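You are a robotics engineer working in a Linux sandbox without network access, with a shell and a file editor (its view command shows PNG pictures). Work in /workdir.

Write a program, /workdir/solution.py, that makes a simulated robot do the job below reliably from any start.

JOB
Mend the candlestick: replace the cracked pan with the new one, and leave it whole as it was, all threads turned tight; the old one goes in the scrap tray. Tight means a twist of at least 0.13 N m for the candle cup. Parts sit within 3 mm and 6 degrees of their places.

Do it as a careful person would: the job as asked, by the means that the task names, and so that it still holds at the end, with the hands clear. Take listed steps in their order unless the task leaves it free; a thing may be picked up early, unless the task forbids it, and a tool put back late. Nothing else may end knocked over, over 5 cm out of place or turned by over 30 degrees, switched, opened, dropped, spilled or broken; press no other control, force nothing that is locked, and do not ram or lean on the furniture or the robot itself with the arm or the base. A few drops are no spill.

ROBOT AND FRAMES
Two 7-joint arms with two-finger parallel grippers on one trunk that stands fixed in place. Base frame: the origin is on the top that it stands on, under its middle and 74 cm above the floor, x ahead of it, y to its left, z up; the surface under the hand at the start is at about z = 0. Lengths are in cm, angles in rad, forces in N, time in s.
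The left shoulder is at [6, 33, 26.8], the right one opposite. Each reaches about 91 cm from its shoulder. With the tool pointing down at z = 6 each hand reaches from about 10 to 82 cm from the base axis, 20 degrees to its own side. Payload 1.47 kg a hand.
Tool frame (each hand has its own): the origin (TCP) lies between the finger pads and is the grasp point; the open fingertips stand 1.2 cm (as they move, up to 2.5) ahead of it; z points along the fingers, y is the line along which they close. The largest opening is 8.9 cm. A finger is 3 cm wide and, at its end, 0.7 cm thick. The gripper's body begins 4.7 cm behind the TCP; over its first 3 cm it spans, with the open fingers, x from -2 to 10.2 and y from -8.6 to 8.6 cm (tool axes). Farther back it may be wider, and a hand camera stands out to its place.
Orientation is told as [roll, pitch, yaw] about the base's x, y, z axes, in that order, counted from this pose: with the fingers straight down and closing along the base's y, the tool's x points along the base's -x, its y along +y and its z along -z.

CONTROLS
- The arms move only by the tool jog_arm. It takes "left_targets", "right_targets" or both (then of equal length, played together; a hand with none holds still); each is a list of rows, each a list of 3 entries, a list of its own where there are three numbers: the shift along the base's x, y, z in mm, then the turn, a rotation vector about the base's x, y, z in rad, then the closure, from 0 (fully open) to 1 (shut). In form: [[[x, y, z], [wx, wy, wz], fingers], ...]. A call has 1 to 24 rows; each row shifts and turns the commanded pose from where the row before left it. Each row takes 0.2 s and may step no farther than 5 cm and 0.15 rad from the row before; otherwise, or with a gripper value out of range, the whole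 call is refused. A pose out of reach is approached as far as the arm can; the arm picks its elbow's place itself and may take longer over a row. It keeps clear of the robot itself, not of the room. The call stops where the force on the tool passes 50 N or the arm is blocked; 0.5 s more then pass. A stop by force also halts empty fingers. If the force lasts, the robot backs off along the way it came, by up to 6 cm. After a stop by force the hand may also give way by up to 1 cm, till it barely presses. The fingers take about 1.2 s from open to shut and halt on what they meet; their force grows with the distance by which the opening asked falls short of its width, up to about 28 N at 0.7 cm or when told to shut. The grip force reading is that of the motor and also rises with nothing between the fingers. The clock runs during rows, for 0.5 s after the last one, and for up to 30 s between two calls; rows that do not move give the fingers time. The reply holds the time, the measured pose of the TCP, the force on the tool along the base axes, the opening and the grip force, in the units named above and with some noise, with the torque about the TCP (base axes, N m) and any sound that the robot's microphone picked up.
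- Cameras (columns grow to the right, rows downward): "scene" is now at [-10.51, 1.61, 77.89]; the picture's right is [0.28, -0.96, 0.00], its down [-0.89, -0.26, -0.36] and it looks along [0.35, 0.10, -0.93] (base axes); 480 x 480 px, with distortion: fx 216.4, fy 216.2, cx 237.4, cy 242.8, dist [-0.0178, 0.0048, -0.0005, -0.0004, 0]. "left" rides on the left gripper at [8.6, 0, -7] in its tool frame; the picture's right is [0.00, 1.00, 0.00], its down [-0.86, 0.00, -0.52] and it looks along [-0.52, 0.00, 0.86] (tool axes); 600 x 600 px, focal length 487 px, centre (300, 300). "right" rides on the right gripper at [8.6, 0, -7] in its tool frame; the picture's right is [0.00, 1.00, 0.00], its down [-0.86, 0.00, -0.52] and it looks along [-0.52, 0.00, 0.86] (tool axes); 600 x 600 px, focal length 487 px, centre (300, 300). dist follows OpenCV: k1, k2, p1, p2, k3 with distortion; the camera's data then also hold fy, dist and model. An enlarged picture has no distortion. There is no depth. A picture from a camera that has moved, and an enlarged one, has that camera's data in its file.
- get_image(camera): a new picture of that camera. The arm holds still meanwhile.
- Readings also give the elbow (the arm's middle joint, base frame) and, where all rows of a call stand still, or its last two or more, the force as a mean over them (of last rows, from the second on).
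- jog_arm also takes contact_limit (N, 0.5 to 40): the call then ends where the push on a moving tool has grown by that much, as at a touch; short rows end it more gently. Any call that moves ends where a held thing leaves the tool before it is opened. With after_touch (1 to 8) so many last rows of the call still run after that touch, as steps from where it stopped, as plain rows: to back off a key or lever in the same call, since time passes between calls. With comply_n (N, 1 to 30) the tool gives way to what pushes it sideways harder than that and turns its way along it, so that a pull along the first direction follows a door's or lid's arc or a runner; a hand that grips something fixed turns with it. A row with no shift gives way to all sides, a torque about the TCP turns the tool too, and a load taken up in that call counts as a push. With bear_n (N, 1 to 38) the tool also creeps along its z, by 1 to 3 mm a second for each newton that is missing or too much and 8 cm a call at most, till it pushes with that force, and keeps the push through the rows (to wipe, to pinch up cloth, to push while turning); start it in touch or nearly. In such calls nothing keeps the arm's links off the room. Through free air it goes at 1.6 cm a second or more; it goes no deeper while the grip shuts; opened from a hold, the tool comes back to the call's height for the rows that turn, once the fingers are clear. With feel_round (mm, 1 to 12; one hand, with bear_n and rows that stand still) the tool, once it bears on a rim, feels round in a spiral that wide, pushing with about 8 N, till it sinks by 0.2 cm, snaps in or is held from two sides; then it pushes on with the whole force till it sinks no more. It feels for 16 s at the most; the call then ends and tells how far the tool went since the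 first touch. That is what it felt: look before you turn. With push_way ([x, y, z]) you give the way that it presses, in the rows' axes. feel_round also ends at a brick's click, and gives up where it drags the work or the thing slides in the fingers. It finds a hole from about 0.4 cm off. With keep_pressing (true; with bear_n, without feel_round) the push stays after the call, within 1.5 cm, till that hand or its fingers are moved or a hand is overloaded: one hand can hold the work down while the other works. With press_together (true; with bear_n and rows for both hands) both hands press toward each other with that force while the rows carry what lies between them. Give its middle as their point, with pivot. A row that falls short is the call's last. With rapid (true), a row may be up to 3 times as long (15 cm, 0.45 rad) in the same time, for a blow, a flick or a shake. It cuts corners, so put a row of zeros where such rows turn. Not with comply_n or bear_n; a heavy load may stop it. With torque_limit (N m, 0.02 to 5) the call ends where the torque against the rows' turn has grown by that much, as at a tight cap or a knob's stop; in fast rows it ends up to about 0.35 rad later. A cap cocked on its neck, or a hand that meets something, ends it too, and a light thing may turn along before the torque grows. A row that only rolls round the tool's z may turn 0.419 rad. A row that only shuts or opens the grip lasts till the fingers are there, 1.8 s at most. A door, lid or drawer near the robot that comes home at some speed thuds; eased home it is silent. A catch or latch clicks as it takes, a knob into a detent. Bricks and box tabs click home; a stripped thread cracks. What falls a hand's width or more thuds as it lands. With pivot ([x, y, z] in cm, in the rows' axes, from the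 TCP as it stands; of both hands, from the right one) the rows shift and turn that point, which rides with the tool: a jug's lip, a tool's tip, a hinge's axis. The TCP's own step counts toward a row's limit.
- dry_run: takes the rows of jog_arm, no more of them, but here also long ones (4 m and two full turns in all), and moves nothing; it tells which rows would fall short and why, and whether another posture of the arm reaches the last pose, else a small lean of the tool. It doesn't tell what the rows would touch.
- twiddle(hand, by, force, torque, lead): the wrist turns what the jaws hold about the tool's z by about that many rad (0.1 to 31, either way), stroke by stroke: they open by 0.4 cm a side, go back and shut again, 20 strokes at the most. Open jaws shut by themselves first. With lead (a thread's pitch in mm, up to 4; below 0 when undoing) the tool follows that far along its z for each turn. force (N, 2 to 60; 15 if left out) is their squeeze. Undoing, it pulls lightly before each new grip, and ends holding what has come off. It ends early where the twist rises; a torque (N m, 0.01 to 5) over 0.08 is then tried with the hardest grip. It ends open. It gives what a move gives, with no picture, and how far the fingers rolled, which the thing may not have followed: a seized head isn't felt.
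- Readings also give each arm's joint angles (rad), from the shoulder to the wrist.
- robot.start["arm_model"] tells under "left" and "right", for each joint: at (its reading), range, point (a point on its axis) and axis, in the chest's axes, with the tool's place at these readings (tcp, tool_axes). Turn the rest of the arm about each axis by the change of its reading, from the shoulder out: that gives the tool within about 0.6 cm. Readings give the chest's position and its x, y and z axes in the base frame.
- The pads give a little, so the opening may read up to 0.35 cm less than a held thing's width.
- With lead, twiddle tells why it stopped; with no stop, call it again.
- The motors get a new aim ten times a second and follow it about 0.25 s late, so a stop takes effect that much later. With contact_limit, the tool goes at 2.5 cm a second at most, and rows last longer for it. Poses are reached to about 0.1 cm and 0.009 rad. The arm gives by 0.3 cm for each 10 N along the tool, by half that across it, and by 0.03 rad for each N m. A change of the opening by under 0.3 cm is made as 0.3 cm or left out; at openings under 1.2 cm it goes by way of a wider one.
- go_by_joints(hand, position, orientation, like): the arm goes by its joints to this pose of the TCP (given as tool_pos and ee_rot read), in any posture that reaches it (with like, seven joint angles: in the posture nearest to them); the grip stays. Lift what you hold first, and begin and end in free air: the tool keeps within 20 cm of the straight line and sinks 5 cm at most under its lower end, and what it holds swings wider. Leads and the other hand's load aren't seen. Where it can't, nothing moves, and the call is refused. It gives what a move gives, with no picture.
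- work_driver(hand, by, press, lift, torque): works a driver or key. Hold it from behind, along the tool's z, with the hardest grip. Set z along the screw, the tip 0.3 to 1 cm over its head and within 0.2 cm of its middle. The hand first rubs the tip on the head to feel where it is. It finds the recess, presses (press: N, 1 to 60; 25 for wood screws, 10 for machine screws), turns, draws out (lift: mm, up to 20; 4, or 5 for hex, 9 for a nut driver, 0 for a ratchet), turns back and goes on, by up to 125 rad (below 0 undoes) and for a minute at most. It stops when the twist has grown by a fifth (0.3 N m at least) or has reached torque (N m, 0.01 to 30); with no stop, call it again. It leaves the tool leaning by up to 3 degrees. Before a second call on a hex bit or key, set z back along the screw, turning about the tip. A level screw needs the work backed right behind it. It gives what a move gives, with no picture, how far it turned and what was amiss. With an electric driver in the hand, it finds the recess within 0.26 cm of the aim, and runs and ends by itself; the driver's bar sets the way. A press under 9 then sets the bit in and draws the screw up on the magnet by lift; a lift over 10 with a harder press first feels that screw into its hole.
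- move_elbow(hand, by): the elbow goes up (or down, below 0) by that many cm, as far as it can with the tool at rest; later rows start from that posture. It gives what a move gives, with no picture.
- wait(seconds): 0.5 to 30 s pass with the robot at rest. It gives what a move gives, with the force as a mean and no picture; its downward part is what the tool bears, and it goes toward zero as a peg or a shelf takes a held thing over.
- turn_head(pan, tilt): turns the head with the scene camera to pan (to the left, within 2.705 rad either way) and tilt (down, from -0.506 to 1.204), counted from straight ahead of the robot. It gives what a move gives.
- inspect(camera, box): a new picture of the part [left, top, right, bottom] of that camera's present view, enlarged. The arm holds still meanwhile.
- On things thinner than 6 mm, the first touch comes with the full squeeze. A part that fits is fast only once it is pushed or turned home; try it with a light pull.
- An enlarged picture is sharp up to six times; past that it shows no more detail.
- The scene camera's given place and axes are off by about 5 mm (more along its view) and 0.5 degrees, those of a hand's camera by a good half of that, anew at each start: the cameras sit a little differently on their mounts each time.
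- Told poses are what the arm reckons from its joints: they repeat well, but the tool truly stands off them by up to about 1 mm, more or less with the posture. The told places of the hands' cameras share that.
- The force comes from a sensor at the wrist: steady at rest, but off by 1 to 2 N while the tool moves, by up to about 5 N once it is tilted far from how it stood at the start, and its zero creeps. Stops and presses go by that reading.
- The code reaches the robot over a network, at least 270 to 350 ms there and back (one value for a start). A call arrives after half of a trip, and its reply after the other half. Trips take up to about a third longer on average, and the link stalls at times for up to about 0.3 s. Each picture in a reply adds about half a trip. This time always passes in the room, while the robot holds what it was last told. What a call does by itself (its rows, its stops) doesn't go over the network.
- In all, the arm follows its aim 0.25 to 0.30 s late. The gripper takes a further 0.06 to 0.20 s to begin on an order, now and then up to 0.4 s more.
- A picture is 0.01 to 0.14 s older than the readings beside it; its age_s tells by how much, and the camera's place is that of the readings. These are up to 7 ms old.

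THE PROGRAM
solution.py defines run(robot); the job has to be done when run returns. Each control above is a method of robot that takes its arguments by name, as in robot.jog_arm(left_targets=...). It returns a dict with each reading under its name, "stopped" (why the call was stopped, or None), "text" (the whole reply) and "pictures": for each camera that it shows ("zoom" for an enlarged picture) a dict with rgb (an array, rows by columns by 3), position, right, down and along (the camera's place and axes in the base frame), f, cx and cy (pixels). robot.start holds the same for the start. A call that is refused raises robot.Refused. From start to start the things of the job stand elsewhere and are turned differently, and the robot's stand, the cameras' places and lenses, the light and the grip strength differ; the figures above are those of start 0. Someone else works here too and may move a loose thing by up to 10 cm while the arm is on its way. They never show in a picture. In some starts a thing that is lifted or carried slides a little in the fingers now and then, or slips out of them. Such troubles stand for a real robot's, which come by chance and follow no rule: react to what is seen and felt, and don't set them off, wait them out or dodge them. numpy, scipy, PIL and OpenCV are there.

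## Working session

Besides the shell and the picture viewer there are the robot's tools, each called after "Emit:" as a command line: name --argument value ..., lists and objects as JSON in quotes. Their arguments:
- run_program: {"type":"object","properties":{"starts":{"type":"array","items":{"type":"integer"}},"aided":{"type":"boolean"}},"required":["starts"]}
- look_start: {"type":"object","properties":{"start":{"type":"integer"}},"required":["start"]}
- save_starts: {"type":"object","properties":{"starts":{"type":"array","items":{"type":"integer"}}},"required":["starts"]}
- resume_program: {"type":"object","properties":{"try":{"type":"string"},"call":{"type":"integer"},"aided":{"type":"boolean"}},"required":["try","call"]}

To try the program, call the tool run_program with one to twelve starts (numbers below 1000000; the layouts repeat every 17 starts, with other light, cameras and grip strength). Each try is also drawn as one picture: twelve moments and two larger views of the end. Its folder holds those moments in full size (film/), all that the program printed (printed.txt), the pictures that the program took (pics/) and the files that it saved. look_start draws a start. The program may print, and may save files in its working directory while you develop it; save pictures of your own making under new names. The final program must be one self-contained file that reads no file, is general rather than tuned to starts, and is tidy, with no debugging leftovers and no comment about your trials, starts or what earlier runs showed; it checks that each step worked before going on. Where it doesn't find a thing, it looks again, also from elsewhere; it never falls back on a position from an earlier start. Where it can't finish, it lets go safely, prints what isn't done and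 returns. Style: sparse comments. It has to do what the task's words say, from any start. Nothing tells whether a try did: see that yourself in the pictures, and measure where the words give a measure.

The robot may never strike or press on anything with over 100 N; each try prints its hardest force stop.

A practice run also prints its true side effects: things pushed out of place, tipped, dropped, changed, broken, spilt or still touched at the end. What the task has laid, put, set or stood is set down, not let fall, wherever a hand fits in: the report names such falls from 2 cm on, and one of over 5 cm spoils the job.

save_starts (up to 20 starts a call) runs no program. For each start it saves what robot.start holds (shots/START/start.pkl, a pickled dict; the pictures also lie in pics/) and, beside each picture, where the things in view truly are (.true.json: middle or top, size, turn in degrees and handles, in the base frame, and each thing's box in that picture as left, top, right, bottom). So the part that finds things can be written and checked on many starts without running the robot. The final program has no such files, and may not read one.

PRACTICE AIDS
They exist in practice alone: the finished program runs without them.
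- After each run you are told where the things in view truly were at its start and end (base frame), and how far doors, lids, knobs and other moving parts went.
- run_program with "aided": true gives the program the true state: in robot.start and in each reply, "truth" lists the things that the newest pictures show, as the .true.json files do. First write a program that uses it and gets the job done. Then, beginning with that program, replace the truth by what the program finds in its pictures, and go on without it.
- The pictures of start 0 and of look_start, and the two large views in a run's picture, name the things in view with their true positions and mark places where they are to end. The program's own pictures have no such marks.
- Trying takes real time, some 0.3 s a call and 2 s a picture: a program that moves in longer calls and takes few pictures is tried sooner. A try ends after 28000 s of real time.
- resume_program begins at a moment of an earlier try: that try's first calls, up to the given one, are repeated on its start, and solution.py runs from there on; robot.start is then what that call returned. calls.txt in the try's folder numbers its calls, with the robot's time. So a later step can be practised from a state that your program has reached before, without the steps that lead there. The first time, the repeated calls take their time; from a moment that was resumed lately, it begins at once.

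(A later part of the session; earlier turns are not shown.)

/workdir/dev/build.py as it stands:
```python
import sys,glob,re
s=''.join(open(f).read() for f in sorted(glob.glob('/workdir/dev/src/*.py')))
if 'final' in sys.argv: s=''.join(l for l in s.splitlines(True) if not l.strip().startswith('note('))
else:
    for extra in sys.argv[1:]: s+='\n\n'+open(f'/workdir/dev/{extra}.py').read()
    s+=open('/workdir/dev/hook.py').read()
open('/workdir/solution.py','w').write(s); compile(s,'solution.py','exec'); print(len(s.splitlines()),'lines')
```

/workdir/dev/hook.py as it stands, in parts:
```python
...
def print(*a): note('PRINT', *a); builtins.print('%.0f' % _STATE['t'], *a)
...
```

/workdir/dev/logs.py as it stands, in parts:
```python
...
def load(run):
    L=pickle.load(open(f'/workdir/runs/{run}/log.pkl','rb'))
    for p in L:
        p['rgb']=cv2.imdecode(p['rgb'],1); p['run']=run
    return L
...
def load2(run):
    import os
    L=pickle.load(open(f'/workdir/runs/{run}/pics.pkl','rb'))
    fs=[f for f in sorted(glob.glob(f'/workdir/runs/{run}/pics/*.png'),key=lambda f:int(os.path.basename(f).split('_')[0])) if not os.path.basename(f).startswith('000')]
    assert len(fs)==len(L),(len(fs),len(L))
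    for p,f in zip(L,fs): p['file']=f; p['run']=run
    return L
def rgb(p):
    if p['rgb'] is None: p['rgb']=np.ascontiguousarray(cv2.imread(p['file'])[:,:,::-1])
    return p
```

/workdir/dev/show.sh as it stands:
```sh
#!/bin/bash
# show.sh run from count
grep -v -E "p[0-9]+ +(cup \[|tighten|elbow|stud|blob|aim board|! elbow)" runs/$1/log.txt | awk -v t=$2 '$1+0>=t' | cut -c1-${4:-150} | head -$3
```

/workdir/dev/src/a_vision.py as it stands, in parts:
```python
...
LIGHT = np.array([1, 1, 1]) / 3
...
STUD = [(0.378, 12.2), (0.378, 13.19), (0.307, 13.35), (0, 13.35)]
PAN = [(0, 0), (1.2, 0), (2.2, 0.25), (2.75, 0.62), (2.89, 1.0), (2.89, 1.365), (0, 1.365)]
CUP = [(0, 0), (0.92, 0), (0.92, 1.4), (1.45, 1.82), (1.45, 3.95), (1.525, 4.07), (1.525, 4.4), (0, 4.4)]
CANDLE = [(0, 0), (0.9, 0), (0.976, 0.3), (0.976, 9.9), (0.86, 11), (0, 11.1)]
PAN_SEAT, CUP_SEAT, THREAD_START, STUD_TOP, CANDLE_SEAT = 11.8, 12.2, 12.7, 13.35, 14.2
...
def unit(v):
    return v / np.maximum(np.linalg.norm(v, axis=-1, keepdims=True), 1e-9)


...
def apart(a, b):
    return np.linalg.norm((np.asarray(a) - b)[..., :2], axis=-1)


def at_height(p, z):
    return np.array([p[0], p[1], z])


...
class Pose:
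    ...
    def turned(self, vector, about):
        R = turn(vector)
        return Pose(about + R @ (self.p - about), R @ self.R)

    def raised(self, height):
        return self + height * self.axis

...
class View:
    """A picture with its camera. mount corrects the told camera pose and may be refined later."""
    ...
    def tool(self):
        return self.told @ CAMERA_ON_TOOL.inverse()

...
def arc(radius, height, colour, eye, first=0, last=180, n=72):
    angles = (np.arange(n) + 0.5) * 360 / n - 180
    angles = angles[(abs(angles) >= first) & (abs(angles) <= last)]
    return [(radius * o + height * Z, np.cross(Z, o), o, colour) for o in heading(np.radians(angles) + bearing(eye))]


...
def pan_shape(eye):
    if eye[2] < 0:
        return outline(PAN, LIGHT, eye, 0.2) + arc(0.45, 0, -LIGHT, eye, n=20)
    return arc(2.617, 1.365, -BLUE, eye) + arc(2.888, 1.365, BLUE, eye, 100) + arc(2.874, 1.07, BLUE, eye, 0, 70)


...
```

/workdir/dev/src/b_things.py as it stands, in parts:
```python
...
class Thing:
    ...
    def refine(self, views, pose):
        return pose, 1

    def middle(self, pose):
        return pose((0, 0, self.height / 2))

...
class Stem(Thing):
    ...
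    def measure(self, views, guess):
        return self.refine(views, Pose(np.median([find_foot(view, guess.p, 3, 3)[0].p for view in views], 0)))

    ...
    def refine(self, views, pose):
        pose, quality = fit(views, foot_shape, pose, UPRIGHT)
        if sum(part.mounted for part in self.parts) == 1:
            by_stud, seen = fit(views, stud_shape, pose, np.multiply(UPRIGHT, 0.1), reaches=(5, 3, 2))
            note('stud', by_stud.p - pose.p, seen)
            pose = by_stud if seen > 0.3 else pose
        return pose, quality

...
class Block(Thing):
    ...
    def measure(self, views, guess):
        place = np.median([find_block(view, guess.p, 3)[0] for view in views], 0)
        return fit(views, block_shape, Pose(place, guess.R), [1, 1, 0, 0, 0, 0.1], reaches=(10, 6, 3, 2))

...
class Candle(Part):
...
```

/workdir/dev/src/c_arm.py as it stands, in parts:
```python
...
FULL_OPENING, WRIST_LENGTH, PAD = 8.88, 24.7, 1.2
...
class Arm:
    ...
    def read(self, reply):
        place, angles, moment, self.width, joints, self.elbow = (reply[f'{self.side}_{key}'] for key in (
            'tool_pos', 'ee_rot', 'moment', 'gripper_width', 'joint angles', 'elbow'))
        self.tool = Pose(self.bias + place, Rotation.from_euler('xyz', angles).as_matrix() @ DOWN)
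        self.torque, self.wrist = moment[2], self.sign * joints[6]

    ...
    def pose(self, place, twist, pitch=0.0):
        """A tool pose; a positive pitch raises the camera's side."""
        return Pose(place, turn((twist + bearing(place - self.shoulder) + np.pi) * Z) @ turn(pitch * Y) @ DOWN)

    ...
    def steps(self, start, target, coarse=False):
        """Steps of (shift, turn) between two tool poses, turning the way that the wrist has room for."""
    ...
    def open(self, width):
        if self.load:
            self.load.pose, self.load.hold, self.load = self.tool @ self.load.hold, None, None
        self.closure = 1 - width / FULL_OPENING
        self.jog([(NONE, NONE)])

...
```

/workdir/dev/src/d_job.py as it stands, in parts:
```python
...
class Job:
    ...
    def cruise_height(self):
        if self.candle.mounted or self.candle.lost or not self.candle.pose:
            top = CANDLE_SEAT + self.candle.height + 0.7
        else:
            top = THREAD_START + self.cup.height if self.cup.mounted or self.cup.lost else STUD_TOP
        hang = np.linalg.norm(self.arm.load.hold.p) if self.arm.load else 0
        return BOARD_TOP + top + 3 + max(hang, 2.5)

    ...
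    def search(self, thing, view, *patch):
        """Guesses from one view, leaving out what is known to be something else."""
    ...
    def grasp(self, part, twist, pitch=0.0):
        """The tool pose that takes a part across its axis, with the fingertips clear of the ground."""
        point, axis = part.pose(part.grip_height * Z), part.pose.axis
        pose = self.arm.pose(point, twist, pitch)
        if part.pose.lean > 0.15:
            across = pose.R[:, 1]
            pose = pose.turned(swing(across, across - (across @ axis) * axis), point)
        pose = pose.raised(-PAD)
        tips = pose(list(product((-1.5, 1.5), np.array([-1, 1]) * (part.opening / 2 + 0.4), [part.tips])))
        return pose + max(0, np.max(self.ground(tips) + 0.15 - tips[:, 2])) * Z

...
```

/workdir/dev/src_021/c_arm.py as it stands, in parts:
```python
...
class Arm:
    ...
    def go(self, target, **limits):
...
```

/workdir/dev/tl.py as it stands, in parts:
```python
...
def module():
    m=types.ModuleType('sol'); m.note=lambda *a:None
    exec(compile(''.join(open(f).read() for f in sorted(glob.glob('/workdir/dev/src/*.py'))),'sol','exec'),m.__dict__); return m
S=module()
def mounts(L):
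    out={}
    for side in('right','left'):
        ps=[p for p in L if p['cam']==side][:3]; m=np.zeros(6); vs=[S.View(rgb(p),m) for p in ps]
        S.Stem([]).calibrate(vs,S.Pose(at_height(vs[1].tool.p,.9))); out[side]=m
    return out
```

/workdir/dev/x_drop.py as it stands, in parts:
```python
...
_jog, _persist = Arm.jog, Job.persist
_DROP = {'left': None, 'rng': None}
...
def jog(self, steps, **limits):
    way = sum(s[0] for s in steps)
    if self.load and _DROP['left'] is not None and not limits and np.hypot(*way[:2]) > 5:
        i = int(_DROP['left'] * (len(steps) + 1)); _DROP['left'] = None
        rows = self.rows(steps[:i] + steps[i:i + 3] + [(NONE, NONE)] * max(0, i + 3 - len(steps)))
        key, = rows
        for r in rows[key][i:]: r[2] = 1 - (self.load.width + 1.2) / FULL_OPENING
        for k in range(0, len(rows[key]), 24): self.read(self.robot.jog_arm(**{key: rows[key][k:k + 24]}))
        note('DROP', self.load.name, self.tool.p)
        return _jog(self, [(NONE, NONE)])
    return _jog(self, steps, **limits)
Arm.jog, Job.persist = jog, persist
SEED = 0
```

View /workdir/pics/m.png

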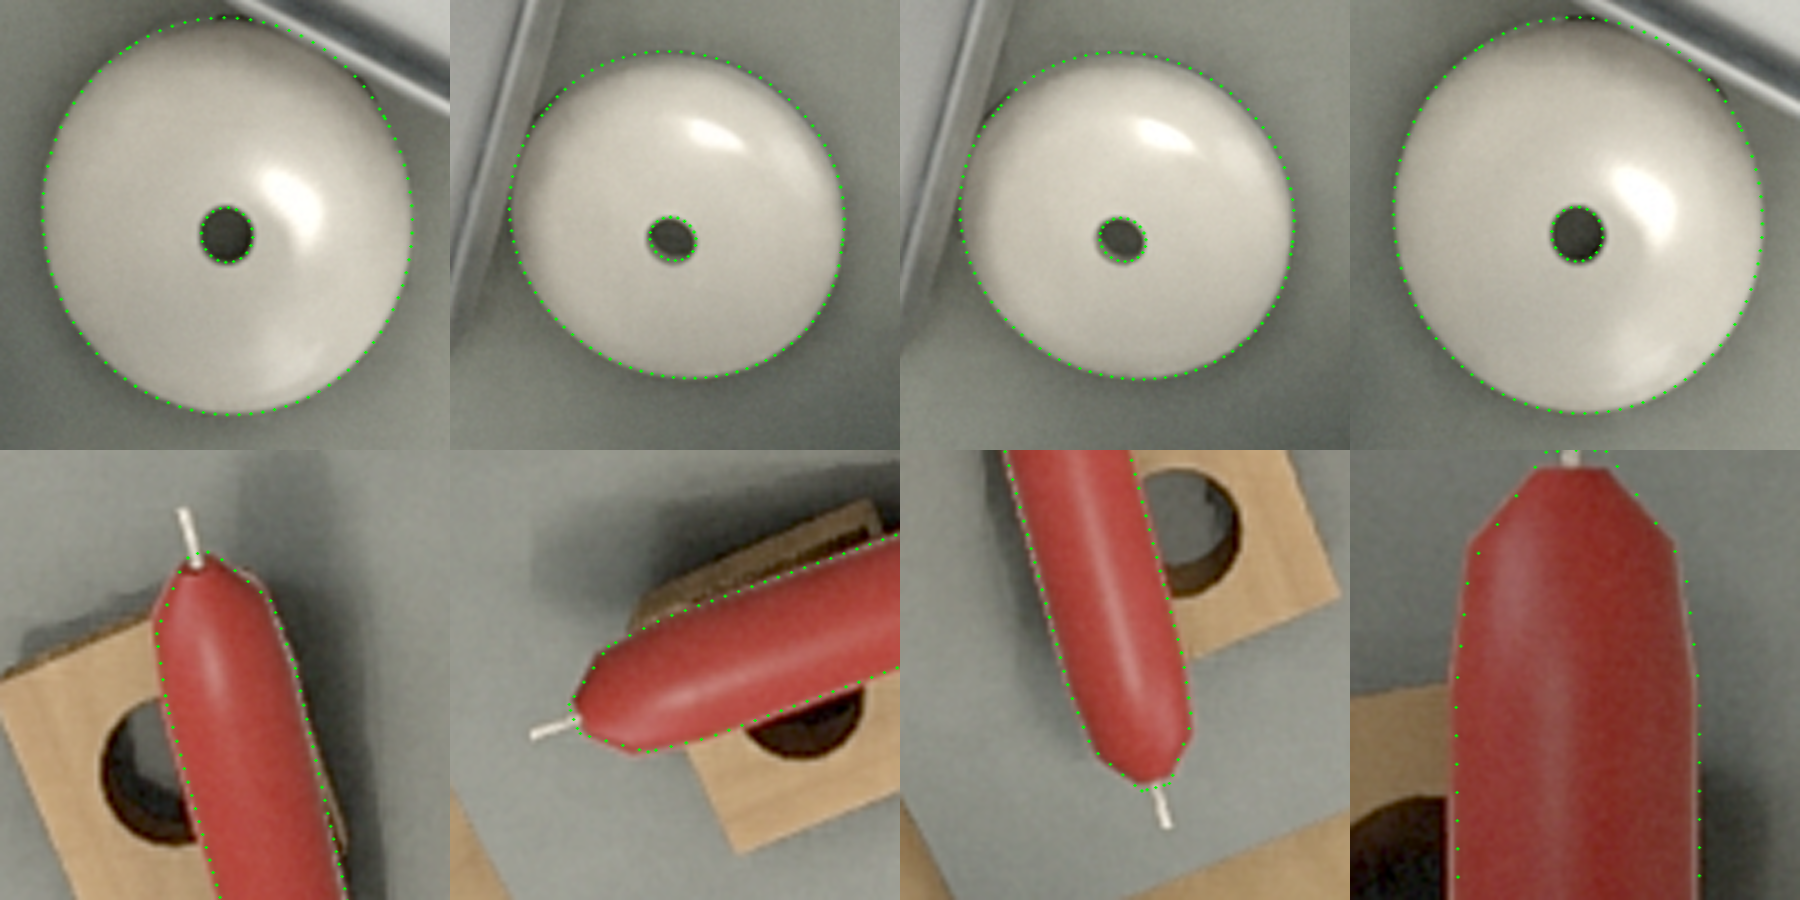

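```bash
cd /workdir && cat > /tmp/t0.py <<'E'
import sys,pickle; sys.path[:0]=['dev']
from tl import *
np.set_printoptions(suppress=True,precision=3)
out={}
for k in range(101,109):
    L=load2(f'024_start{k}'); M=mounts(L); out[k]=np.r_[M['left'],M['right']]
pickle.dump(out,open(sys.argv[1],'wb'))
E
python /tmp/t0.py /tmp/m0.pkl; python - <<'E'
def sub(path, old, new):
    s=open(path).read(); assert s.count(old)==1,(path,old,s.count(old)); open(path,'w').write(s.replace(old,new))
A,B,C,D=('dev/src/'+n for n in('a_vision.py','b_things.py','c_arm.py','d_job.py'))
sub(A,"PAN = [(0, 0), (1.2, 0), (2.2, 0.25), (2.75, 0.62), (2.89, 1.0), (2.89, 1.365), (0, 1.365)]","PAN = [(0, 0), (1.2, 0), (2.89, 0.55), (2.89, 1.365), (0, 1.365)]")
sub(A,"arc(0.45, 0, -LIGHT","arc(0.42, 0, -LIGHT")
sub(A,"(0.86, 11), (0, 11.1)]","(0.86, 11), (0.27, 11.7), (0, 11.7)]")
sub(D,"self.candle.height + 0.7","self.candle.height + 0.3")
sub(D,"        pose = pose.raised(-PAD)\n","        pose = pose @ Pose((0.4 * np.sign(pitch), 0, -PAD))\n")
E
python /tmp/t0.py /tmp/m1.pkl; cat > /tmp/t.py <<'E'
import sys,time,re,pickle; sys.path[:0]=['dev']
from tl import *
np.set_printoptions(suppress=True,precision=3)
a,b=(pickle.load(open(f'/tmp/m{i}.pkl','rb')) for i in (0,1)); print(np.abs([a[k]-b[k] for k in a]).max(0))
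for k in range(101,109):
    run=f'024_start{k}'; L=None; n=0
    for l in open(f'runs/{run}/log.txt'):
        m=re.search(r' p(\d+) examine candle \[ *([-\d.]+) +([-\d.]+) +([-\d.]+) *\] ([\d.]+) ([\d.]+)',l)
        if m and float(m[5])>45 and float(m[6])>.3 and n<3:
            if L is None: L=load2(run); M=mounts(L)
            n+=1; i=int(m[1]); vs=[S.View(rgb(p),M[p['cam']]) for p in L[i-3:i]]
            c=S.Candle('c'); pose,q=c.measure(vs,S.Pose(at_height(vs[0].tool.p,.9)))
            p2,q2=c.refine(vs,pose.turned(np.pi*unit(np.cross(Z,pose.axis)),c.middle(pose)))
            print(k,i,pose.p.round(1),np.degrees(pose.lean).round(),q.round(2),q2.round(2), 'was',m[2],m[3],m[6])
E
python /tmp/t.py
```

```text
[0.    0.    0.    0.    0.    0.    0.    0.001 0.01  0.    0.    0.   ]
103 160 [30.4  5.8  1.9] 91.0 0.85 0.63 was 30.4 5.73 0.722
103 163 [30.4  5.8  1.9] 91.0 0.82 0.67 was 30.37 5.8 0.759
104 19 [27.9  7.3  1.7] 90.0 0.74 0.58 was 22.25 16.71 0.676
104 22 [27.9  7.2  1.8] 90.0 0.81 0.6 was 22.29 16.66 0.680
105 19 [40.3  9.8  4. ] 91.0 0.75 0.58 was 40.26 9.83 0.651
105 22 [40.3  9.8  3.9] 91.0 0.7 0.58 was 40.35 9.84 0.641
105 158 [40.3  9.8  3.9] 91.0 0.71 0.53 was 40.31 9.83 0.633
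107 19 [44.  13.7  1.8] 90.0 0.7 0.62 was 38.83 23.39 0.662
107 22 [44.  13.7  1.9] 91.0 0.79 0.56 was 38.82 23.44 0.678
108 19 [41.6  5.3  1.8] 91.0 0.56 0.42 was 42.26 16.24 0.486
108 22 [41.5  5.2  1.8] 91.0 0.69 0.59 was 42.26 16.22 0.612
108 164 [41.5  5.2  1.9] 90.0 0.67 0.51 was 42.27 16.2 0.577
```

```bash
cd /workdir && python - <<'E'
s=open('dev/x_drop.py').read()
s=s.replace('''        rows = self.rows(steps[:i]''','''        if TUMBLE and _DROP['rng'].random() < TUMBLE and isinstance(self.load, Pan):
            _jog(self, steps[:i])
            if apart(self.tool.p, self.shoulder) > 38:
                self.go(self.pose(self.tool.p + 3 * Z, 0, 1.3)); steps, i = [], 0
            else: steps, i = steps[i:], 0
        rows = self.rows(steps[:i]''').replace("SEED = 0","SEED, TUMBLE = 0, 0.6")
open('dev/x_drop.py','w').write(s)
E
python dev/build.py x_drop
```

```text
1371 lines
```

Emit:
run_program --starts '[101,102,103,104,105,107,109,110]'

```text
start 101: the program ran to its end; ended at 828 s after 499 calls; force stops 0; side effects: none; picture: runs/025_start101/film.png
truly, at the start (base frame, cm): candlestick stem middle [31.8, -7.6, 7.6], turned -46.0 degrees; new pan middle [19.7, 11.0, 1.6], turned -56.0 degrees; red candle middle [31.8, -7.6, 21.0], turned -46.0 degrees; candle cup middle [31.8, -7.6, 15.3], turned -46.0 degrees; cracked pan middle [31.8, -7.6, 13.4], turned -46.0 degrees; scrap tray top [26.5, -30.6, 1.3], turned -93.0 degrees; mirror leaflet middle [62.9, -7.0, 81.3], turned -90.0 degrees; scrap tray middle [26.5, -30.6, 2.2], turned -93.0 degrees
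truly, at the end (base frame, cm): candlestick stem middle [32.0, -7.4, 7.6], turned -54.0 degrees; new pan middle [32.0, -7.4, 13.4], turned -78.0 degrees; red candle middle [32.0, -7.3, 21.0], turned -11.0 degrees; candle cup middle [32.0, -7.4, 15.3], turned -40.0 degrees; cracked pan middle [26.5, -30.5, 2.0], turned 9.0 degrees; scrap tray top [26.5, -30.6, 1.3], turned -93.0 degrees; candlestick project board middle [31.4, -12.8, 1.5], turned -93.0 degrees; scrap tray middle [26.5, -30.6, 2.2], turned -93.0 degrees; candlestick leaflet middle [60.3, -15.9, 13.3], turned -93.0 degrees
419 The candle cup slipped out of the fingers.
826 The candlestick is mended.

start 102: the program ran to its end; ended at 1272 s after 661 calls; force stops 0; side effects: none; picture: runs/025_start102/film.png
truly, at the start (base frame, cm): candlestick stem middle [20.4, 3.6, 7.6], turned -83.0 degrees; new pan middle [24.7, 31.3, 1.6], turned -53.0 degrees; red candle middle [20.4, 3.6, 21.0], turned -83.0 degrees; candle cup middle [20.4, 3.6, 15.3], turned -83.0 degrees; cracked pan middle [20.4, 3.6, 13.4], turned -83.0 degrees; scrap tray top [22.4, -12.4, 1.3], turned -91.0 degrees; candlestick leaflet middle [52.5, 0.5, 13.3], turned -88.0 degrees
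truly, at the end (base frame, cm): candlestick stem middle [20.4, 3.6, 7.6], turned -84.0 degrees; new pan middle [20.4, 3.5, 13.4], turned 105.0 degrees; red candle middle [20.4, 3.6, 21.0], turned -98.0 degrees; candle cup middle [20.4, 3.6, 15.3], turned 14.0 degrees; cracked pan middle [22.2, -13.7, 2.0], turned -16.0 degrees; scrap tray top [22.4, -12.4, 1.3], turned -91.0 degrees; candlestick project board middle [26.6, 5.5, 1.5], turned -91.0 degrees; scrap tray middle [22.4, -12.4, 2.2], turned -91.0 degrees
332 The cracked pan slipped out of the fingers.
416 The fingers missed the cracked pan.
518 The new pan slipped out of the fingers.
1016 The candle slipped out of the fingers.
1268 The candlestick is mended.

start 103: the program ran to its end; ended at 948 s after 564 calls; force stops 0; side effects: none; picture: runs/025_start103/film.png
truly, at the start (base frame, cm): candlestick stem middle [36.2, -4.1, 7.6], turned -112.0 degrees; new pan middle [31.3, 9.4, 1.6], turned 134.0 degrees; red candle middle [36.2, -4.1, 21.0], turned -112.0 degrees; candle cup middle [36.2, -4.1, 15.3], turned -112.0 degrees; cracked pan middle [36.2, -4.1, 13.4], turned -112.0 degrees; scrap tray top [19.3, -12.6, 1.3], turned 179.0 degrees; candlestick leaflet middle [60.3, -15.9, 13.3], turned -88.0 degrees; candlestick project board middle [31.7, -9.8, 1.5], turned -94.0 degrees; scrap tray middle [19.3, -12.6, 2.2], turned 179.0 degrees
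truly, at the end (base frame, cm): candlestick stem middle [36.2, -4.2, 7.6], turned -113.0 degrees; new pan middle [36.2, -4.2, 13.4], turned -119.0 degrees; red candle middle [36.1, -4.1, 21.0], turned -112.0 degrees; candle cup middle [36.2, -4.2, 15.3], turned -5.0 degrees; cracked pan middle [19.2, -12.7, 2.0], turned -91.0 degrees; scrap tray top [19.3, -12.6, 1.3], turned 179.0 degrees; candlestick project board middle [31.7, -9.8, 1.5], turned -94.0 degrees; candlestick leaflet middle [60.3, -15.9, 13.3], turned -88.0 degrees; scrap tray middle [19.3, -12.6, 2.2], turned 179.0 degrees
261 The candle cup slipped out of the fingers.
316 The cracked pan slipped out of the fingers.
450 The new pan slipped out of the fingers.
558 The candle cup slipped out of the fingers.
946 The candlestick is mended.

start 104: the program ran to its end; ended at 962 s after 571 calls; force stops 0; side effects: none; picture: runs/025_start104/film.png
truly, at the start (base frame, cm): candlestick stem middle [23.9, -2.6, 7.6], turned -127.0 degrees; new pan middle [29.7, 16.8, 1.6], turned -167.0 degrees; red candle middle [23.9, -2.6, 21.0], turned -127.0 degrees; candle cup middle [23.9, -2.6, 15.3], turned -127.0 degrees; cracked pan middle [23.9, -2.6, 13.4], turned -127.0 degrees; scrap tray top [25.3, -23.5, 1.3], turned -92.0 degrees; scrap tray middle [25.3, -23.5, 2.2], turned -92.0 degrees; candlestick project board middle [29.8, -5.6, 1.5], turned -92.0 degrees; candlestick leaflet middle [59.0, 0.8, 13.3], turned -86.0 degrees
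truly, at the end (base frame, cm): candlestick stem middle [23.9, -2.7, 7.6], turned -129.0 degrees; new pan middle [23.9, -2.7, 13.4], turned 55.0 degrees; red candle middle [24.0, -2.6, 21.0], turned 11.0 degrees; candle cup middle [23.9, -2.7, 15.3], turned 140.0 degrees; cracked pan middle [25.3, -23.5, 2.0], turned -78.0 degrees; scrap tray top [25.2, -23.6, 1.3], turned -91.0 degrees; candlestick project board middle [29.8, -5.6, 1.5], turned -92.0 degrees; scrap tray middle [25.2, -23.6, 2.2], turned -91.0 degrees
101 The candle slipped out of the fingers.
306 The cracked pan slipped out of the fingers.
360 The cracked pan has moved.
394 The cracked pan slipped out of the fingers.
496 The new pan slipped out of the fingers.
629 The candle cup slipped out of the fingers.
834 The candle slipped out of the fingers.
960 The candlestick is mended.

start 105: the program ran to its end; ended at 335 s after 217 calls; force stops 0; side effects: cs cracked was dropped, not set down; picture: runs/025_start105/film.png
truly, at the start (base frame, cm): candlestick stem middle [26.1, 0.7, 7.6], turned -90.0 degrees; new pan middle [24.9, 20.3, 1.6], turned -100.0 degrees; red candle middle [26.1, 0.7, 21.0], turned -90.0 degrees; candle cup middle [26.1, 0.7, 15.3], turned -90.0 degrees; cracked pan middle [26.1, 0.7, 13.4], turned -90.0 degrees; scrap tray top [23.7, -21.5, 1.3], turned -100.0 degrees; scrap tray middle [23.7, -21.5, 2.2], turned -100.0 degrees; candlestick project board middle [30.8, -4.5, 1.5], turned -100.0 degrees
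truly, at the end (base frame, cm): candlestick stem middle [26.1, 0.7, 7.6], turned -89.0 degrees; new pan middle [24.9, 20.3, 1.6], turned -100.0 degrees; red candle middle [42.6, 4.3, 1.8], turned -7.0 degrees; candle cup middle [38.6, -12.3, 3.1], turned -157.0 degrees; cracked pan middle [38.7, -7.6, 1.6], turned -144.0 degrees; scrap tray top [23.7, -21.5, 1.3], turned -100.0 degrees; candlestick project board middle [30.8, -4.5, 1.5], turned -100.0 degrees; scrap tray middle [23.7, -21.5, 2.2], turned -100.0 degrees; candlestick leaflet middle [61.5, -3.0, 13.3], turned -91.0 degrees
97 The candle slipped out of the fingers.
317 The cracked pan slipped out of the fingers.
332 Not done: scrap old pan, fit new pan, screw cup on, put candle in

start 107: the program ran to its end; ended at 1050 s after 608 calls; force stops 0; side effects: none; picture: runs/025_start107/film.png
truly, at the start (base frame, cm): candlestick stem middle [35.2, 8.9, 7.6], turned -104.0 degrees; new pan middle [23.3, 9.2, 1.6], turned 153.0 degrees; red candle middle [35.2, 8.9, 21.0], turned -104.0 degrees; candle cup middle [35.2, 8.9, 15.3], turned -104.0 degrees; cracked pan middle [35.2, 8.9, 13.4], turned -104.0 degrees; scrap tray top [27.8, -11.3, 1.3], turned -91.0 degrees; scrap tray middle [27.8, -11.3, 2.2], turned -91.0 degrees; candlestick leaflet middle [58.4, 0.5, 13.3], turned -89.0 degrees; candlestick project board middle [32.2, 6.6, 1.5], turned -91.0 degrees
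truly, at the end (base frame, cm): candlestick stem middle [35.3, 8.9, 7.6], turned -104.0 degrees; new pan middle [35.2, 8.9, 13.4], turned 161.0 degrees; red candle middle [35.2, 9.0, 21.0], turned -17.0 degrees; candle cup middle [35.3, 8.9, 15.3], turned 163.0 degrees; cracked pan middle [27.5, -11.3, 2.0], turned 40.0 degrees; scrap tray top [27.8, -11.3, 1.3], turned -91.0 degrees; candlestick project board middle [32.2, 6.6, 1.5], turned -91.0 degrees; candlestick leaflet middle [58.4, 0.5, 13.3], turned -89.0 degrees; scrap tray middle [27.8, -11.3, 2.2], turned -91.0 degrees
100 The candle slipped out of the fingers.
242 The candle cup slipped out of the fingers.
302 The cracked pan slipped out of the fingers.
494 The new pan slipped out of the fingers.
898 The candle slipped out of the fingers.
1046 The candlestick is mended.

start 109: the program ran to its end; ended at 999 s after 570 calls; force stops 0; side effects: none; picture: runs/025_start109/film.png
truly, at the start (base frame, cm): candlestick stem middle [29.1, 3.5, 7.6], turned -94.0 degrees; new pan middle [15.8, 5.7, 1.6], turned 80.0 degrees; red candle middle [29.1, 3.5, 21.0], turned -94.0 degrees; candle cup middle [29.1, 3.5, 15.3], turned -94.0 degrees; cracked pan middle [29.1, 3.5, 13.4], turned -94.0 degrees; scrap tray top [22.0, -11.0, 1.3], turned -94.0 degrees; mirror leaflet middle [57.9, 8.0, 81.3], turned -90.0 degrees; candlestick leaflet middle [55.9, 3.5, 13.3], turned -87.0 degrees
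truly, at the end (base frame, cm): candlestick stem middle [29.1, 3.4, 7.6], turned -95.0 degrees; new pan middle [29.1, 3.3, 13.4], turned 97.0 degrees; red candle middle [29.2, 3.4, 21.0], turned 82.0 degrees; candle cup middle [29.1, 3.4, 15.3], turned -5.0 degrees; cracked pan middle [21.7, -10.8, 2.0], turned -78.0 degrees; scrap tray top [22.0, -11.0, 1.3], turned -94.0 degrees; candlestick project board middle [27.3, 6.6, 1.5], turned -94.0 degrees; candlestick leaflet middle [57.0, 3.3, 13.3], turned -90.0 degrees; scrap tray middle [22.0, -11.0, 2.2], turned -94.0 degrees
97 The candle slipped out of the fingers.
632 The candle slipped out of the fingers.
665 The candle has moved.
700 The fingers missed the candle.
727 The hand met something on its way.
756 The hand met something on its way.
785 The hand met something on its way.
810 The hand met something on its way.
997 The candlestick is mended.

start 110: the program ran to its end; ended at 3313 s after 1676 calls; force stops 0; side effects: cs cracked was dropped, not set down; picture: runs/025_start110/film.png
truly, at the start (base frame, cm): candlestick stem middle [25.1, -8.6, 7.6], turned -94.0 degrees; new pan middle [25.9, 18.8, 1.6], turned -17.0 degrees; red candle middle [25.1, -8.6, 21.0], turned -94.0 degrees; candle cup middle [25.1, -8.6, 15.3], turned -94.0 degrees; cracked pan middle [25.1, -8.6, 13.4], turned -94.0 degrees; scrap tray top [21.7, -22.0, 1.3], turned -93.0 degrees; candlestick leaflet middle [56.7, -1.8, 13.3], turned -89.0 degrees; candlestick project board middle [26.7, -4.2, 1.5], turned -93.0 degrees; scrap tray middle [21.7, -22.0, 2.2], turned -93.0 degrees
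truly, at the end (base frame, cm): candlestick stem middle [25.1, -8.6, 7.6], turned -95.0 degrees; new pan middle [25.1, -8.6, 13.4], turned 91.0 degrees; red candle middle [35.8, 3.2, 1.8], turned 76.0 degrees; candle cup middle [25.1, -8.6, 15.3], turned -47.0 degrees; cracked pan middle [23.2, -19.0, 2.0], turned -49.0 degrees; scrap tray top [21.7, -22.0, 1.3], turned -93.0 degrees; candlestick leaflet middle [56.7, -1.8, 13.3], turned -89.0 degrees; candlestick project board middle [26.7, -4.2, 1.5], turned -93.0 degrees; scrap tray middle [21.7, -22.0, 2.2], turned -93.0 degrees
300 The cracked pan slipped out of the fingers.
344 The new pan slipped out of the fingers.
472 The candle cup slipped out of the fingers.
509 The candle cup slipped out of the fingers.
811 The candle slipped out of the fingers.
1172 The candle does not stay in its place.
1526 The candle does not stay in its place.
1882 The candle does not stay in its place.
2238 The candle does not stay in its place.
2596 The candle does not stay in its place.
2954 The candle does not stay in its place.
3311 The candle does not stay in its place.
3311 Not done: put candle in
```

```bash
cd /workdir && grep -h -E "leant|elbow far|hardest" runs/025*/log.txt | head -5; dev/show.sh 025_start105 315 12; tail -4 runs/025_start105/calls.txt; echo; dev/show.sh 025_start110 809 26; echo; dev/show.sh 025_start109 630 44
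```

```text
 315.2 c202 p60   ! (heard: thud)
 315.2 c202 p60 DROP cracked pan [26.17  0.63 22.78]
 317.2 c203 p60 PRINT The cracked pan slipped out of the fingers.
 326.3 c208 p60   ! (left hand out of reach, approached as far as the arm can: row 6 (row 6: the arm would meet the robot's body; short by 0.1 cm and 
 328.6 c210 p60   ! (left hand out of reach, approached as far as the arm can: row 1 (row 1: the arm would meet the robot's body; short by 0.1 cm and 
 330.8 c212 p60   ! (left hand out of reach, approached as far as the arm can: row 1 (row 1: the arm would meet the robot's body; short by 0.1 cm and 
 332.4 c214 p61 PRINT Not done: scrap old pan, fit new pan, screw cup on, put candle in
 335.0 c216 p61   ! (left hand out of reach, approached as far as the arm can: row 1 (row 1: the arm would meet the robot's body; short by 2.7 cm and 
 335.0 c216 p61 END cpu 6.557
213 331.1 s get_image
214 332.4 s move_elbow
215 333.9 s move_elbow
216 335.0 s jog_arm

 809.5 c496 p148   ! (heard: thud)
 809.5 c496 p148 DROP candle [29.98  4.96 29.34]
 811.0 c497 p148 PRINT The candle slipped out of the fingers.
 819.1 c504 p151 examine candle [30.95 10.5   1.77] 90.116 0.583 [0.96 5.5  0.87]
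 819.1 c504 p151 holds candle [  6.02  19.17 -13.42] 90.116
 819.1 c504 p151 room 3.299 2.344 [ 0.  0. -0.] 6.988
 833.8 c510 p152 reach candle [0.06 0.08 0.6 ] 0.754 [-0.03 -0.08  0.04]
 836.3 c512 p153 reach candle [0.09 0.11 0.52] 0.762 [ 0.03  0.05 -0.02]
 846.6 c518 p154 room 2.099 2.617 [ 0.  0. -0.] -0.857
 870.2 c524 p155 lowered candle True 0.080 [ 0.02 -0.01  0.08] -1.571
 882.5 c533 p158 examine candle [29.58  4.7   1.89] 90.639 0.671 [-0.45  0.17 -0.07]
 882.5 c533 p158 holds candle [  4.66  13.36 -13.31] 90.639
 882.5 c533 p158 room 2.204 2.610 [-0.  0.  0.] 6.906
 900.5 c539 p159 reach candle [-0.1  -0.05  0.07] 0.658 [-0.02 -0.   -0.03]
 903.0 c541 p160 reach candle [-0.09 -0.05  0.15] 0.615 [-0.02  0.   -0.05]
 913.1 c547 p161 room 2.099 2.616 [-0.   -0.01  0.  ] -0.857
 928.8 c552 p162 lowered candle True 0.019 [-0.05 -0.02  0.02] -1.571
 941.5 c561 p165 examine candle [29.94  4.58  1.83] 90.305 0.793 [-0.02  0.04 -0.08]
 941.5 c561 p165 holds candle [  5.02  13.24 -13.37] 90.305
 941.5 c561 p165 room 2.109 2.619 [-0.  0.  0.] 6.935
 959.6 c567 p166 reach candle [-0.06 -0.01  0.15] 0.668 [-0.04 -0.02 -0.06]
 962.2 c569 p167 reach candle [-0.05 -0.02  0.23] 0.615 [ 0.02  0.02 -0.  ]
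 972.7 c575 p168 room 2.105 2.616 [-0. -0.  0.] -0.857
 988.4 c580 p169 lowered candle True 0.072 [-0.12  0.19  0.07] -1.571
1000.8 c589 p172 examine candle [29.74  4.79  1.88] 90.518 0.708 [-0.15  0.04 -0.07]
1000.8 c589 p172 holds candle [  4.82  13.46 -13.31] 90.518

 630.5 c377 p108   ! (heard: thud)
 630.5 c377 p108 DROP candle [38.4  19.17 28.2 ]
 632.2 c378 p108 PRINT The candle slipped out of the fingers.
 642.7 c386 p111 examine candle [41.02 30.1   2.3 ] 97.696 0.715 [ 2.62 10.92  1.4 ]
 650.0 c392 p114 examine candle [41.02 30.09  2.35] 97.555 0.723 [ 0.   -0.01  0.05]
 650.0 c392 p114 holds candle [ 11.9   26.7  -12.79] 97.555
 650.0 c392 p114 room -0.255 0.973 [ 0.56  0.22 -0.  ] 5.281
 664.7 c398 p115 reach candle [-0.32 -0.25 -0.48] 0.114 [-0.1   0.05  0.04]
 664.7 c398 p115 PRINT The candle has moved.
 674.9 c405 p118 examine candle [43.27 30.74  1.03] 91.586 0.632 [ 2.25  0.64 -1.32]
 674.9 c405 p118 holds candle [ 14.15  27.35 -14.11] 91.586
 674.9 c405 p118 room 0.205 1.157 [ 0.48 -0.09  0.  ] 7.459
 691.5 c410 p119 reach candle [ 0.08 -0.41  0.15] 0.726 [-0.08  0.01  0.06]
 693.6 c412 p120 reach candle [ 0.09 -0.41  0.15] 0.787 [ 0.09 -0.05  0.1 ]
 699.7 c415 p120 PRINT The fingers missed the candle.
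 708.9 c422 p123 examine candle [43.68 30.72  1.13] 91.411 0.734 [ 0.42 -0.02  0.1 ]
 708.9 c422 p123 holds candle [ 14.56  27.33 -14.01] 91.411
 708.9 c422 p123 room 0.122 1.179 [ 0.19 -0.13  0.  ] 8.689
 725.1 c427 p124 reach candle [-0.01 -0.27  0.  ] 0.610 [ 0.   -0.03 -0.04]
 727.3 c428 p124 PRINT The hand met something on its way.
 736.1 c435 p127 examine candle [43.71 30.74  1.1 ] 91.565 0.724 [ 0.03  0.02 -0.03]
 736.1 c435 p127 holds candle [ 14.59  27.35 -14.04] 91.565
 736.1 c435 p127 room 0.170 1.222 [-0.81 -0.15  0.  ] 9.417
 754.1 c441 p128 reach candle [-0.01  0.11  0.1 ] 0.500 [ 0.01 -0.01  0.02]
 756.3 c442 p128 PRINT The hand met something on its way.
 766.6 c450 p131 examine candle [43.68 30.75  1.12] 90.944 0.724 [-0.03  0.01  0.02]
 766.6 c450 p131 holds candle [ 14.56  27.36 -14.01] 90.944
 766.6 c450 p131 room 0.161 1.191 [-0.4  -0.08  0.  ] 9.462
 783.0 c455 p132 reach candle [-0.01 -0.17  0.81] 0.627 [0.01 0.01 0.01]
 785.3 c456 p132 PRINT The hand met something on its way.
 794.3 c463 p135 examine candle [43.68 30.75  1.07] 91.202 0.732 [ 0.   -0.   -0.05]
 794.3 c463 p135 holds candle [ 14.56  27.36 -14.07] 91.202
 794.3 c463 p135 room 0.189 1.940 [-0.6 -0.1  0. ] 9.563
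 807.3 c468 p136 reach candle [-0.02  0.16  0.22] 0.755 [-0.03 -0.    0.03]
 809.6 c469 p136 PRINT The hand met something on its way.
 819.0 c476 p139 examine candle [43.67 30.77  0.98] 90.244 0.737 [-0.01  0.03 -0.09]
 819.0 c476 p139 holds candle [ 14.56  27.38 -14.16] 90.244
 819.0 c476 p139 room 0.157 2.042 [ 0.55 -0.19  0.  ] 8.167
 837.6 c482 p140 reach candle [-0.08 -0.1   0.69] 0.800 [-0.03 -0.02 -0.03]
 839.9 c484 p141 reach candle [ 0.   -0.1   0.35] 0.625 [ 0.05  0.05 -0.  ]
 850.3 c490 p142 room 1.456 2.623 [ 0.44  0.24 -0.  ] -0.857
 867.0 c495 p143 lowered candle True 0.219 [-0.04  0.04  0.22] -1.571
 880.5 c504 p146 examine candle [32.51 20.49  1.89] 90.970 0.828 [-0.65 -0.3  -0.19]
 880.5 c504 p146 holds candle [  3.39  17.1  -13.25] 90.970
```

```bash
cd /workdir && awk '$1+0>=300' runs/025_start105/log.txt | cut -c1-170; python - <<'E'
import sys; sys.path[:0]=['dev']
from logs import *
L=load2('025_start105')
for p in L[-4:]: print(p['last']['left_joint angles'],p['last']['left_elbow'],p['last']['left_tool_pos'],p['last']['left_ee_rot'])
import pickle
m=pickle.load(open('shots/0/start.pkl','rb'))['arm_model']['left']; print(m)
E
grep -c "elbow now" runs/025*/log.txt
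```

```text
 306.3 c198 p60 held cracked pan [ 0.01 -0.01  2.36] -0.253 0.695 5.800
 306.3 c198 p60 room 1.023 1.000 [ 0.  0. -0.] -0.000
 315.2 c202 p60   ! (heard: thud)
 315.2 c202 p60 DROP cracked pan [26.17  0.63 22.78]
 317.2 c203 p60 PRINT The cracked pan slipped out of the fingers.
 317.2 c203 p60 elbow 17.393 (12.300 55.810 44.810)
 318.9 c204 p60 elbow now 6.899 (3.810 49.590 51.400)
 320.6 c205 p60 elbow 8.282 (5.890 48.780 52.000)
 322.2 c206 p60 elbow now 3.642 (2.400 45.610 53.500)
 326.3 c208 p60   ! (left hand out of reach, approached as far as the arm can: row 6 (row 6: the arm would meet the robot's body; short by 0.1 cm and 0.087 rad))
 326.3 c208 p60 elbow -22.661 (-5.900 9.300 40.290)
 327.5 c209 p60 elbow now -22.603 (-5.900 9.410 40.410)
 328.6 c210 p60   ! (left hand out of reach, approached as far as the arm can: row 1 (row 1: the arm would meet the robot's body; short by 0.1 cm and 0.087 rad))
 328.6 c210 p60 elbow -22.598 (-5.900 9.410 40.410)
 329.7 c211 p60 elbow now -22.598 (-5.900 9.410 40.410)
 330.8 c212 p60   ! (left hand out of reach, approached as far as the arm can: row 1 (row 1: the arm would meet the robot's body; short by 0.1 cm and 0.087 rad))
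 330.8 c213 p61 elbow -22.637 (-5.900 9.410 40.410)
 332.4 c214 p61 elbow now -22.637 (-5.900 9.410 40.410)
 332.4 c214 p61 PRINT Not done: scrap old pan, fit new pan, screw cup on, put candle in
 332.4 c214 p61 elbow -22.623 (-5.900 9.410 40.410)
 333.9 c215 p61 elbow now -22.623 (-5.900 9.410 40.410)
 335.0 c216 p61   ! (left hand out of reach, approached as far as the arm can: row 1 (row 1: the arm would meet the robot's body; short by 2.7 cm and 0.0 rad))
 335.0 c216 p61 END cpu 6.557
[-0.01, -0.463, 0.939, 2.389, 0.426, 1.075, 1.251] [-4.19, 28.71, 54.39] [26.14, 0.71, 19.72] [0.003, -0.003, -2.553]
[0.3, -0.251, 0.7, 2.484, 0.213, 0.859, -0.168] [1.8, 30.79, 56.22] [26.16, 0.73, 15.01] [0.0, 0.005, 2.13]
[0.278, -0.34, 0.689, 2.395, 0.251, 1.033, -0.208] [-0.71, 31.4, 55.81] [26.13, 0.77, 19.78] [0.002, -0.005, 2.129]
[-0.922, -1.162, 1.147, 2.335, -1.812, -1.45, 3.058] [-5.9, 9.41, 40.41] [26.13, 0.75, 20.65] [0.332, 0.14, -2.975]
{'at': [1.39103, -0.73217, -0.50021, 1.8106, -0.35448, 1.97781, -2.27888], 'range': [[-3.05433, 3.05433], [-2.02458, 2.05949], [-3.05433, 3.05433], [-0.05236, 3.15905], [-3.05433, 3.05433], [-1.65806, 3.10669], [-3.05433, 3.05433]], 'point': [[6.0, 33.0, 0.0], [6.0, 33.0, 0.0], [2.5, 52.27, 21.79], [5.59, 49.35, 24.87], [26.33, 29.42, 45.02], [26.33, 29.42, 45.02], [31.26, 23.67, 35.3]], 'axis': [[0.0, 0.0, -1.0], [0.9839, 0.1788, 0.0], [0.1195, -0.6577, -0.7437], [0.7995, 0.5079, -0.3207], [-0.6002, 0.6966, -0.3932], [0.758, 0.6522, -0.0016], [0.003, -0.0011, 1.0]], 'slides': [False, False, False, False, False, False, False], 'tcp': [31.21, 23.69, 20.32], 'tool_axes': [[-1.0, -0.0025, 0.003], [-0.0025, 1.0, 0.0011], [-0.003, 0.0011, -1.0]]}
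runs/025_start101/log.txt:8
runs/025_start102/log.txt:28
runs/025_start103/log.txt:8
runs/025_start104/log.txt:15
runs/025_start105/log.txt:14
runs/025_start107/log.txt:19
runs/025_start109/log.txt:13
runs/025_start110/log.txt:10
```

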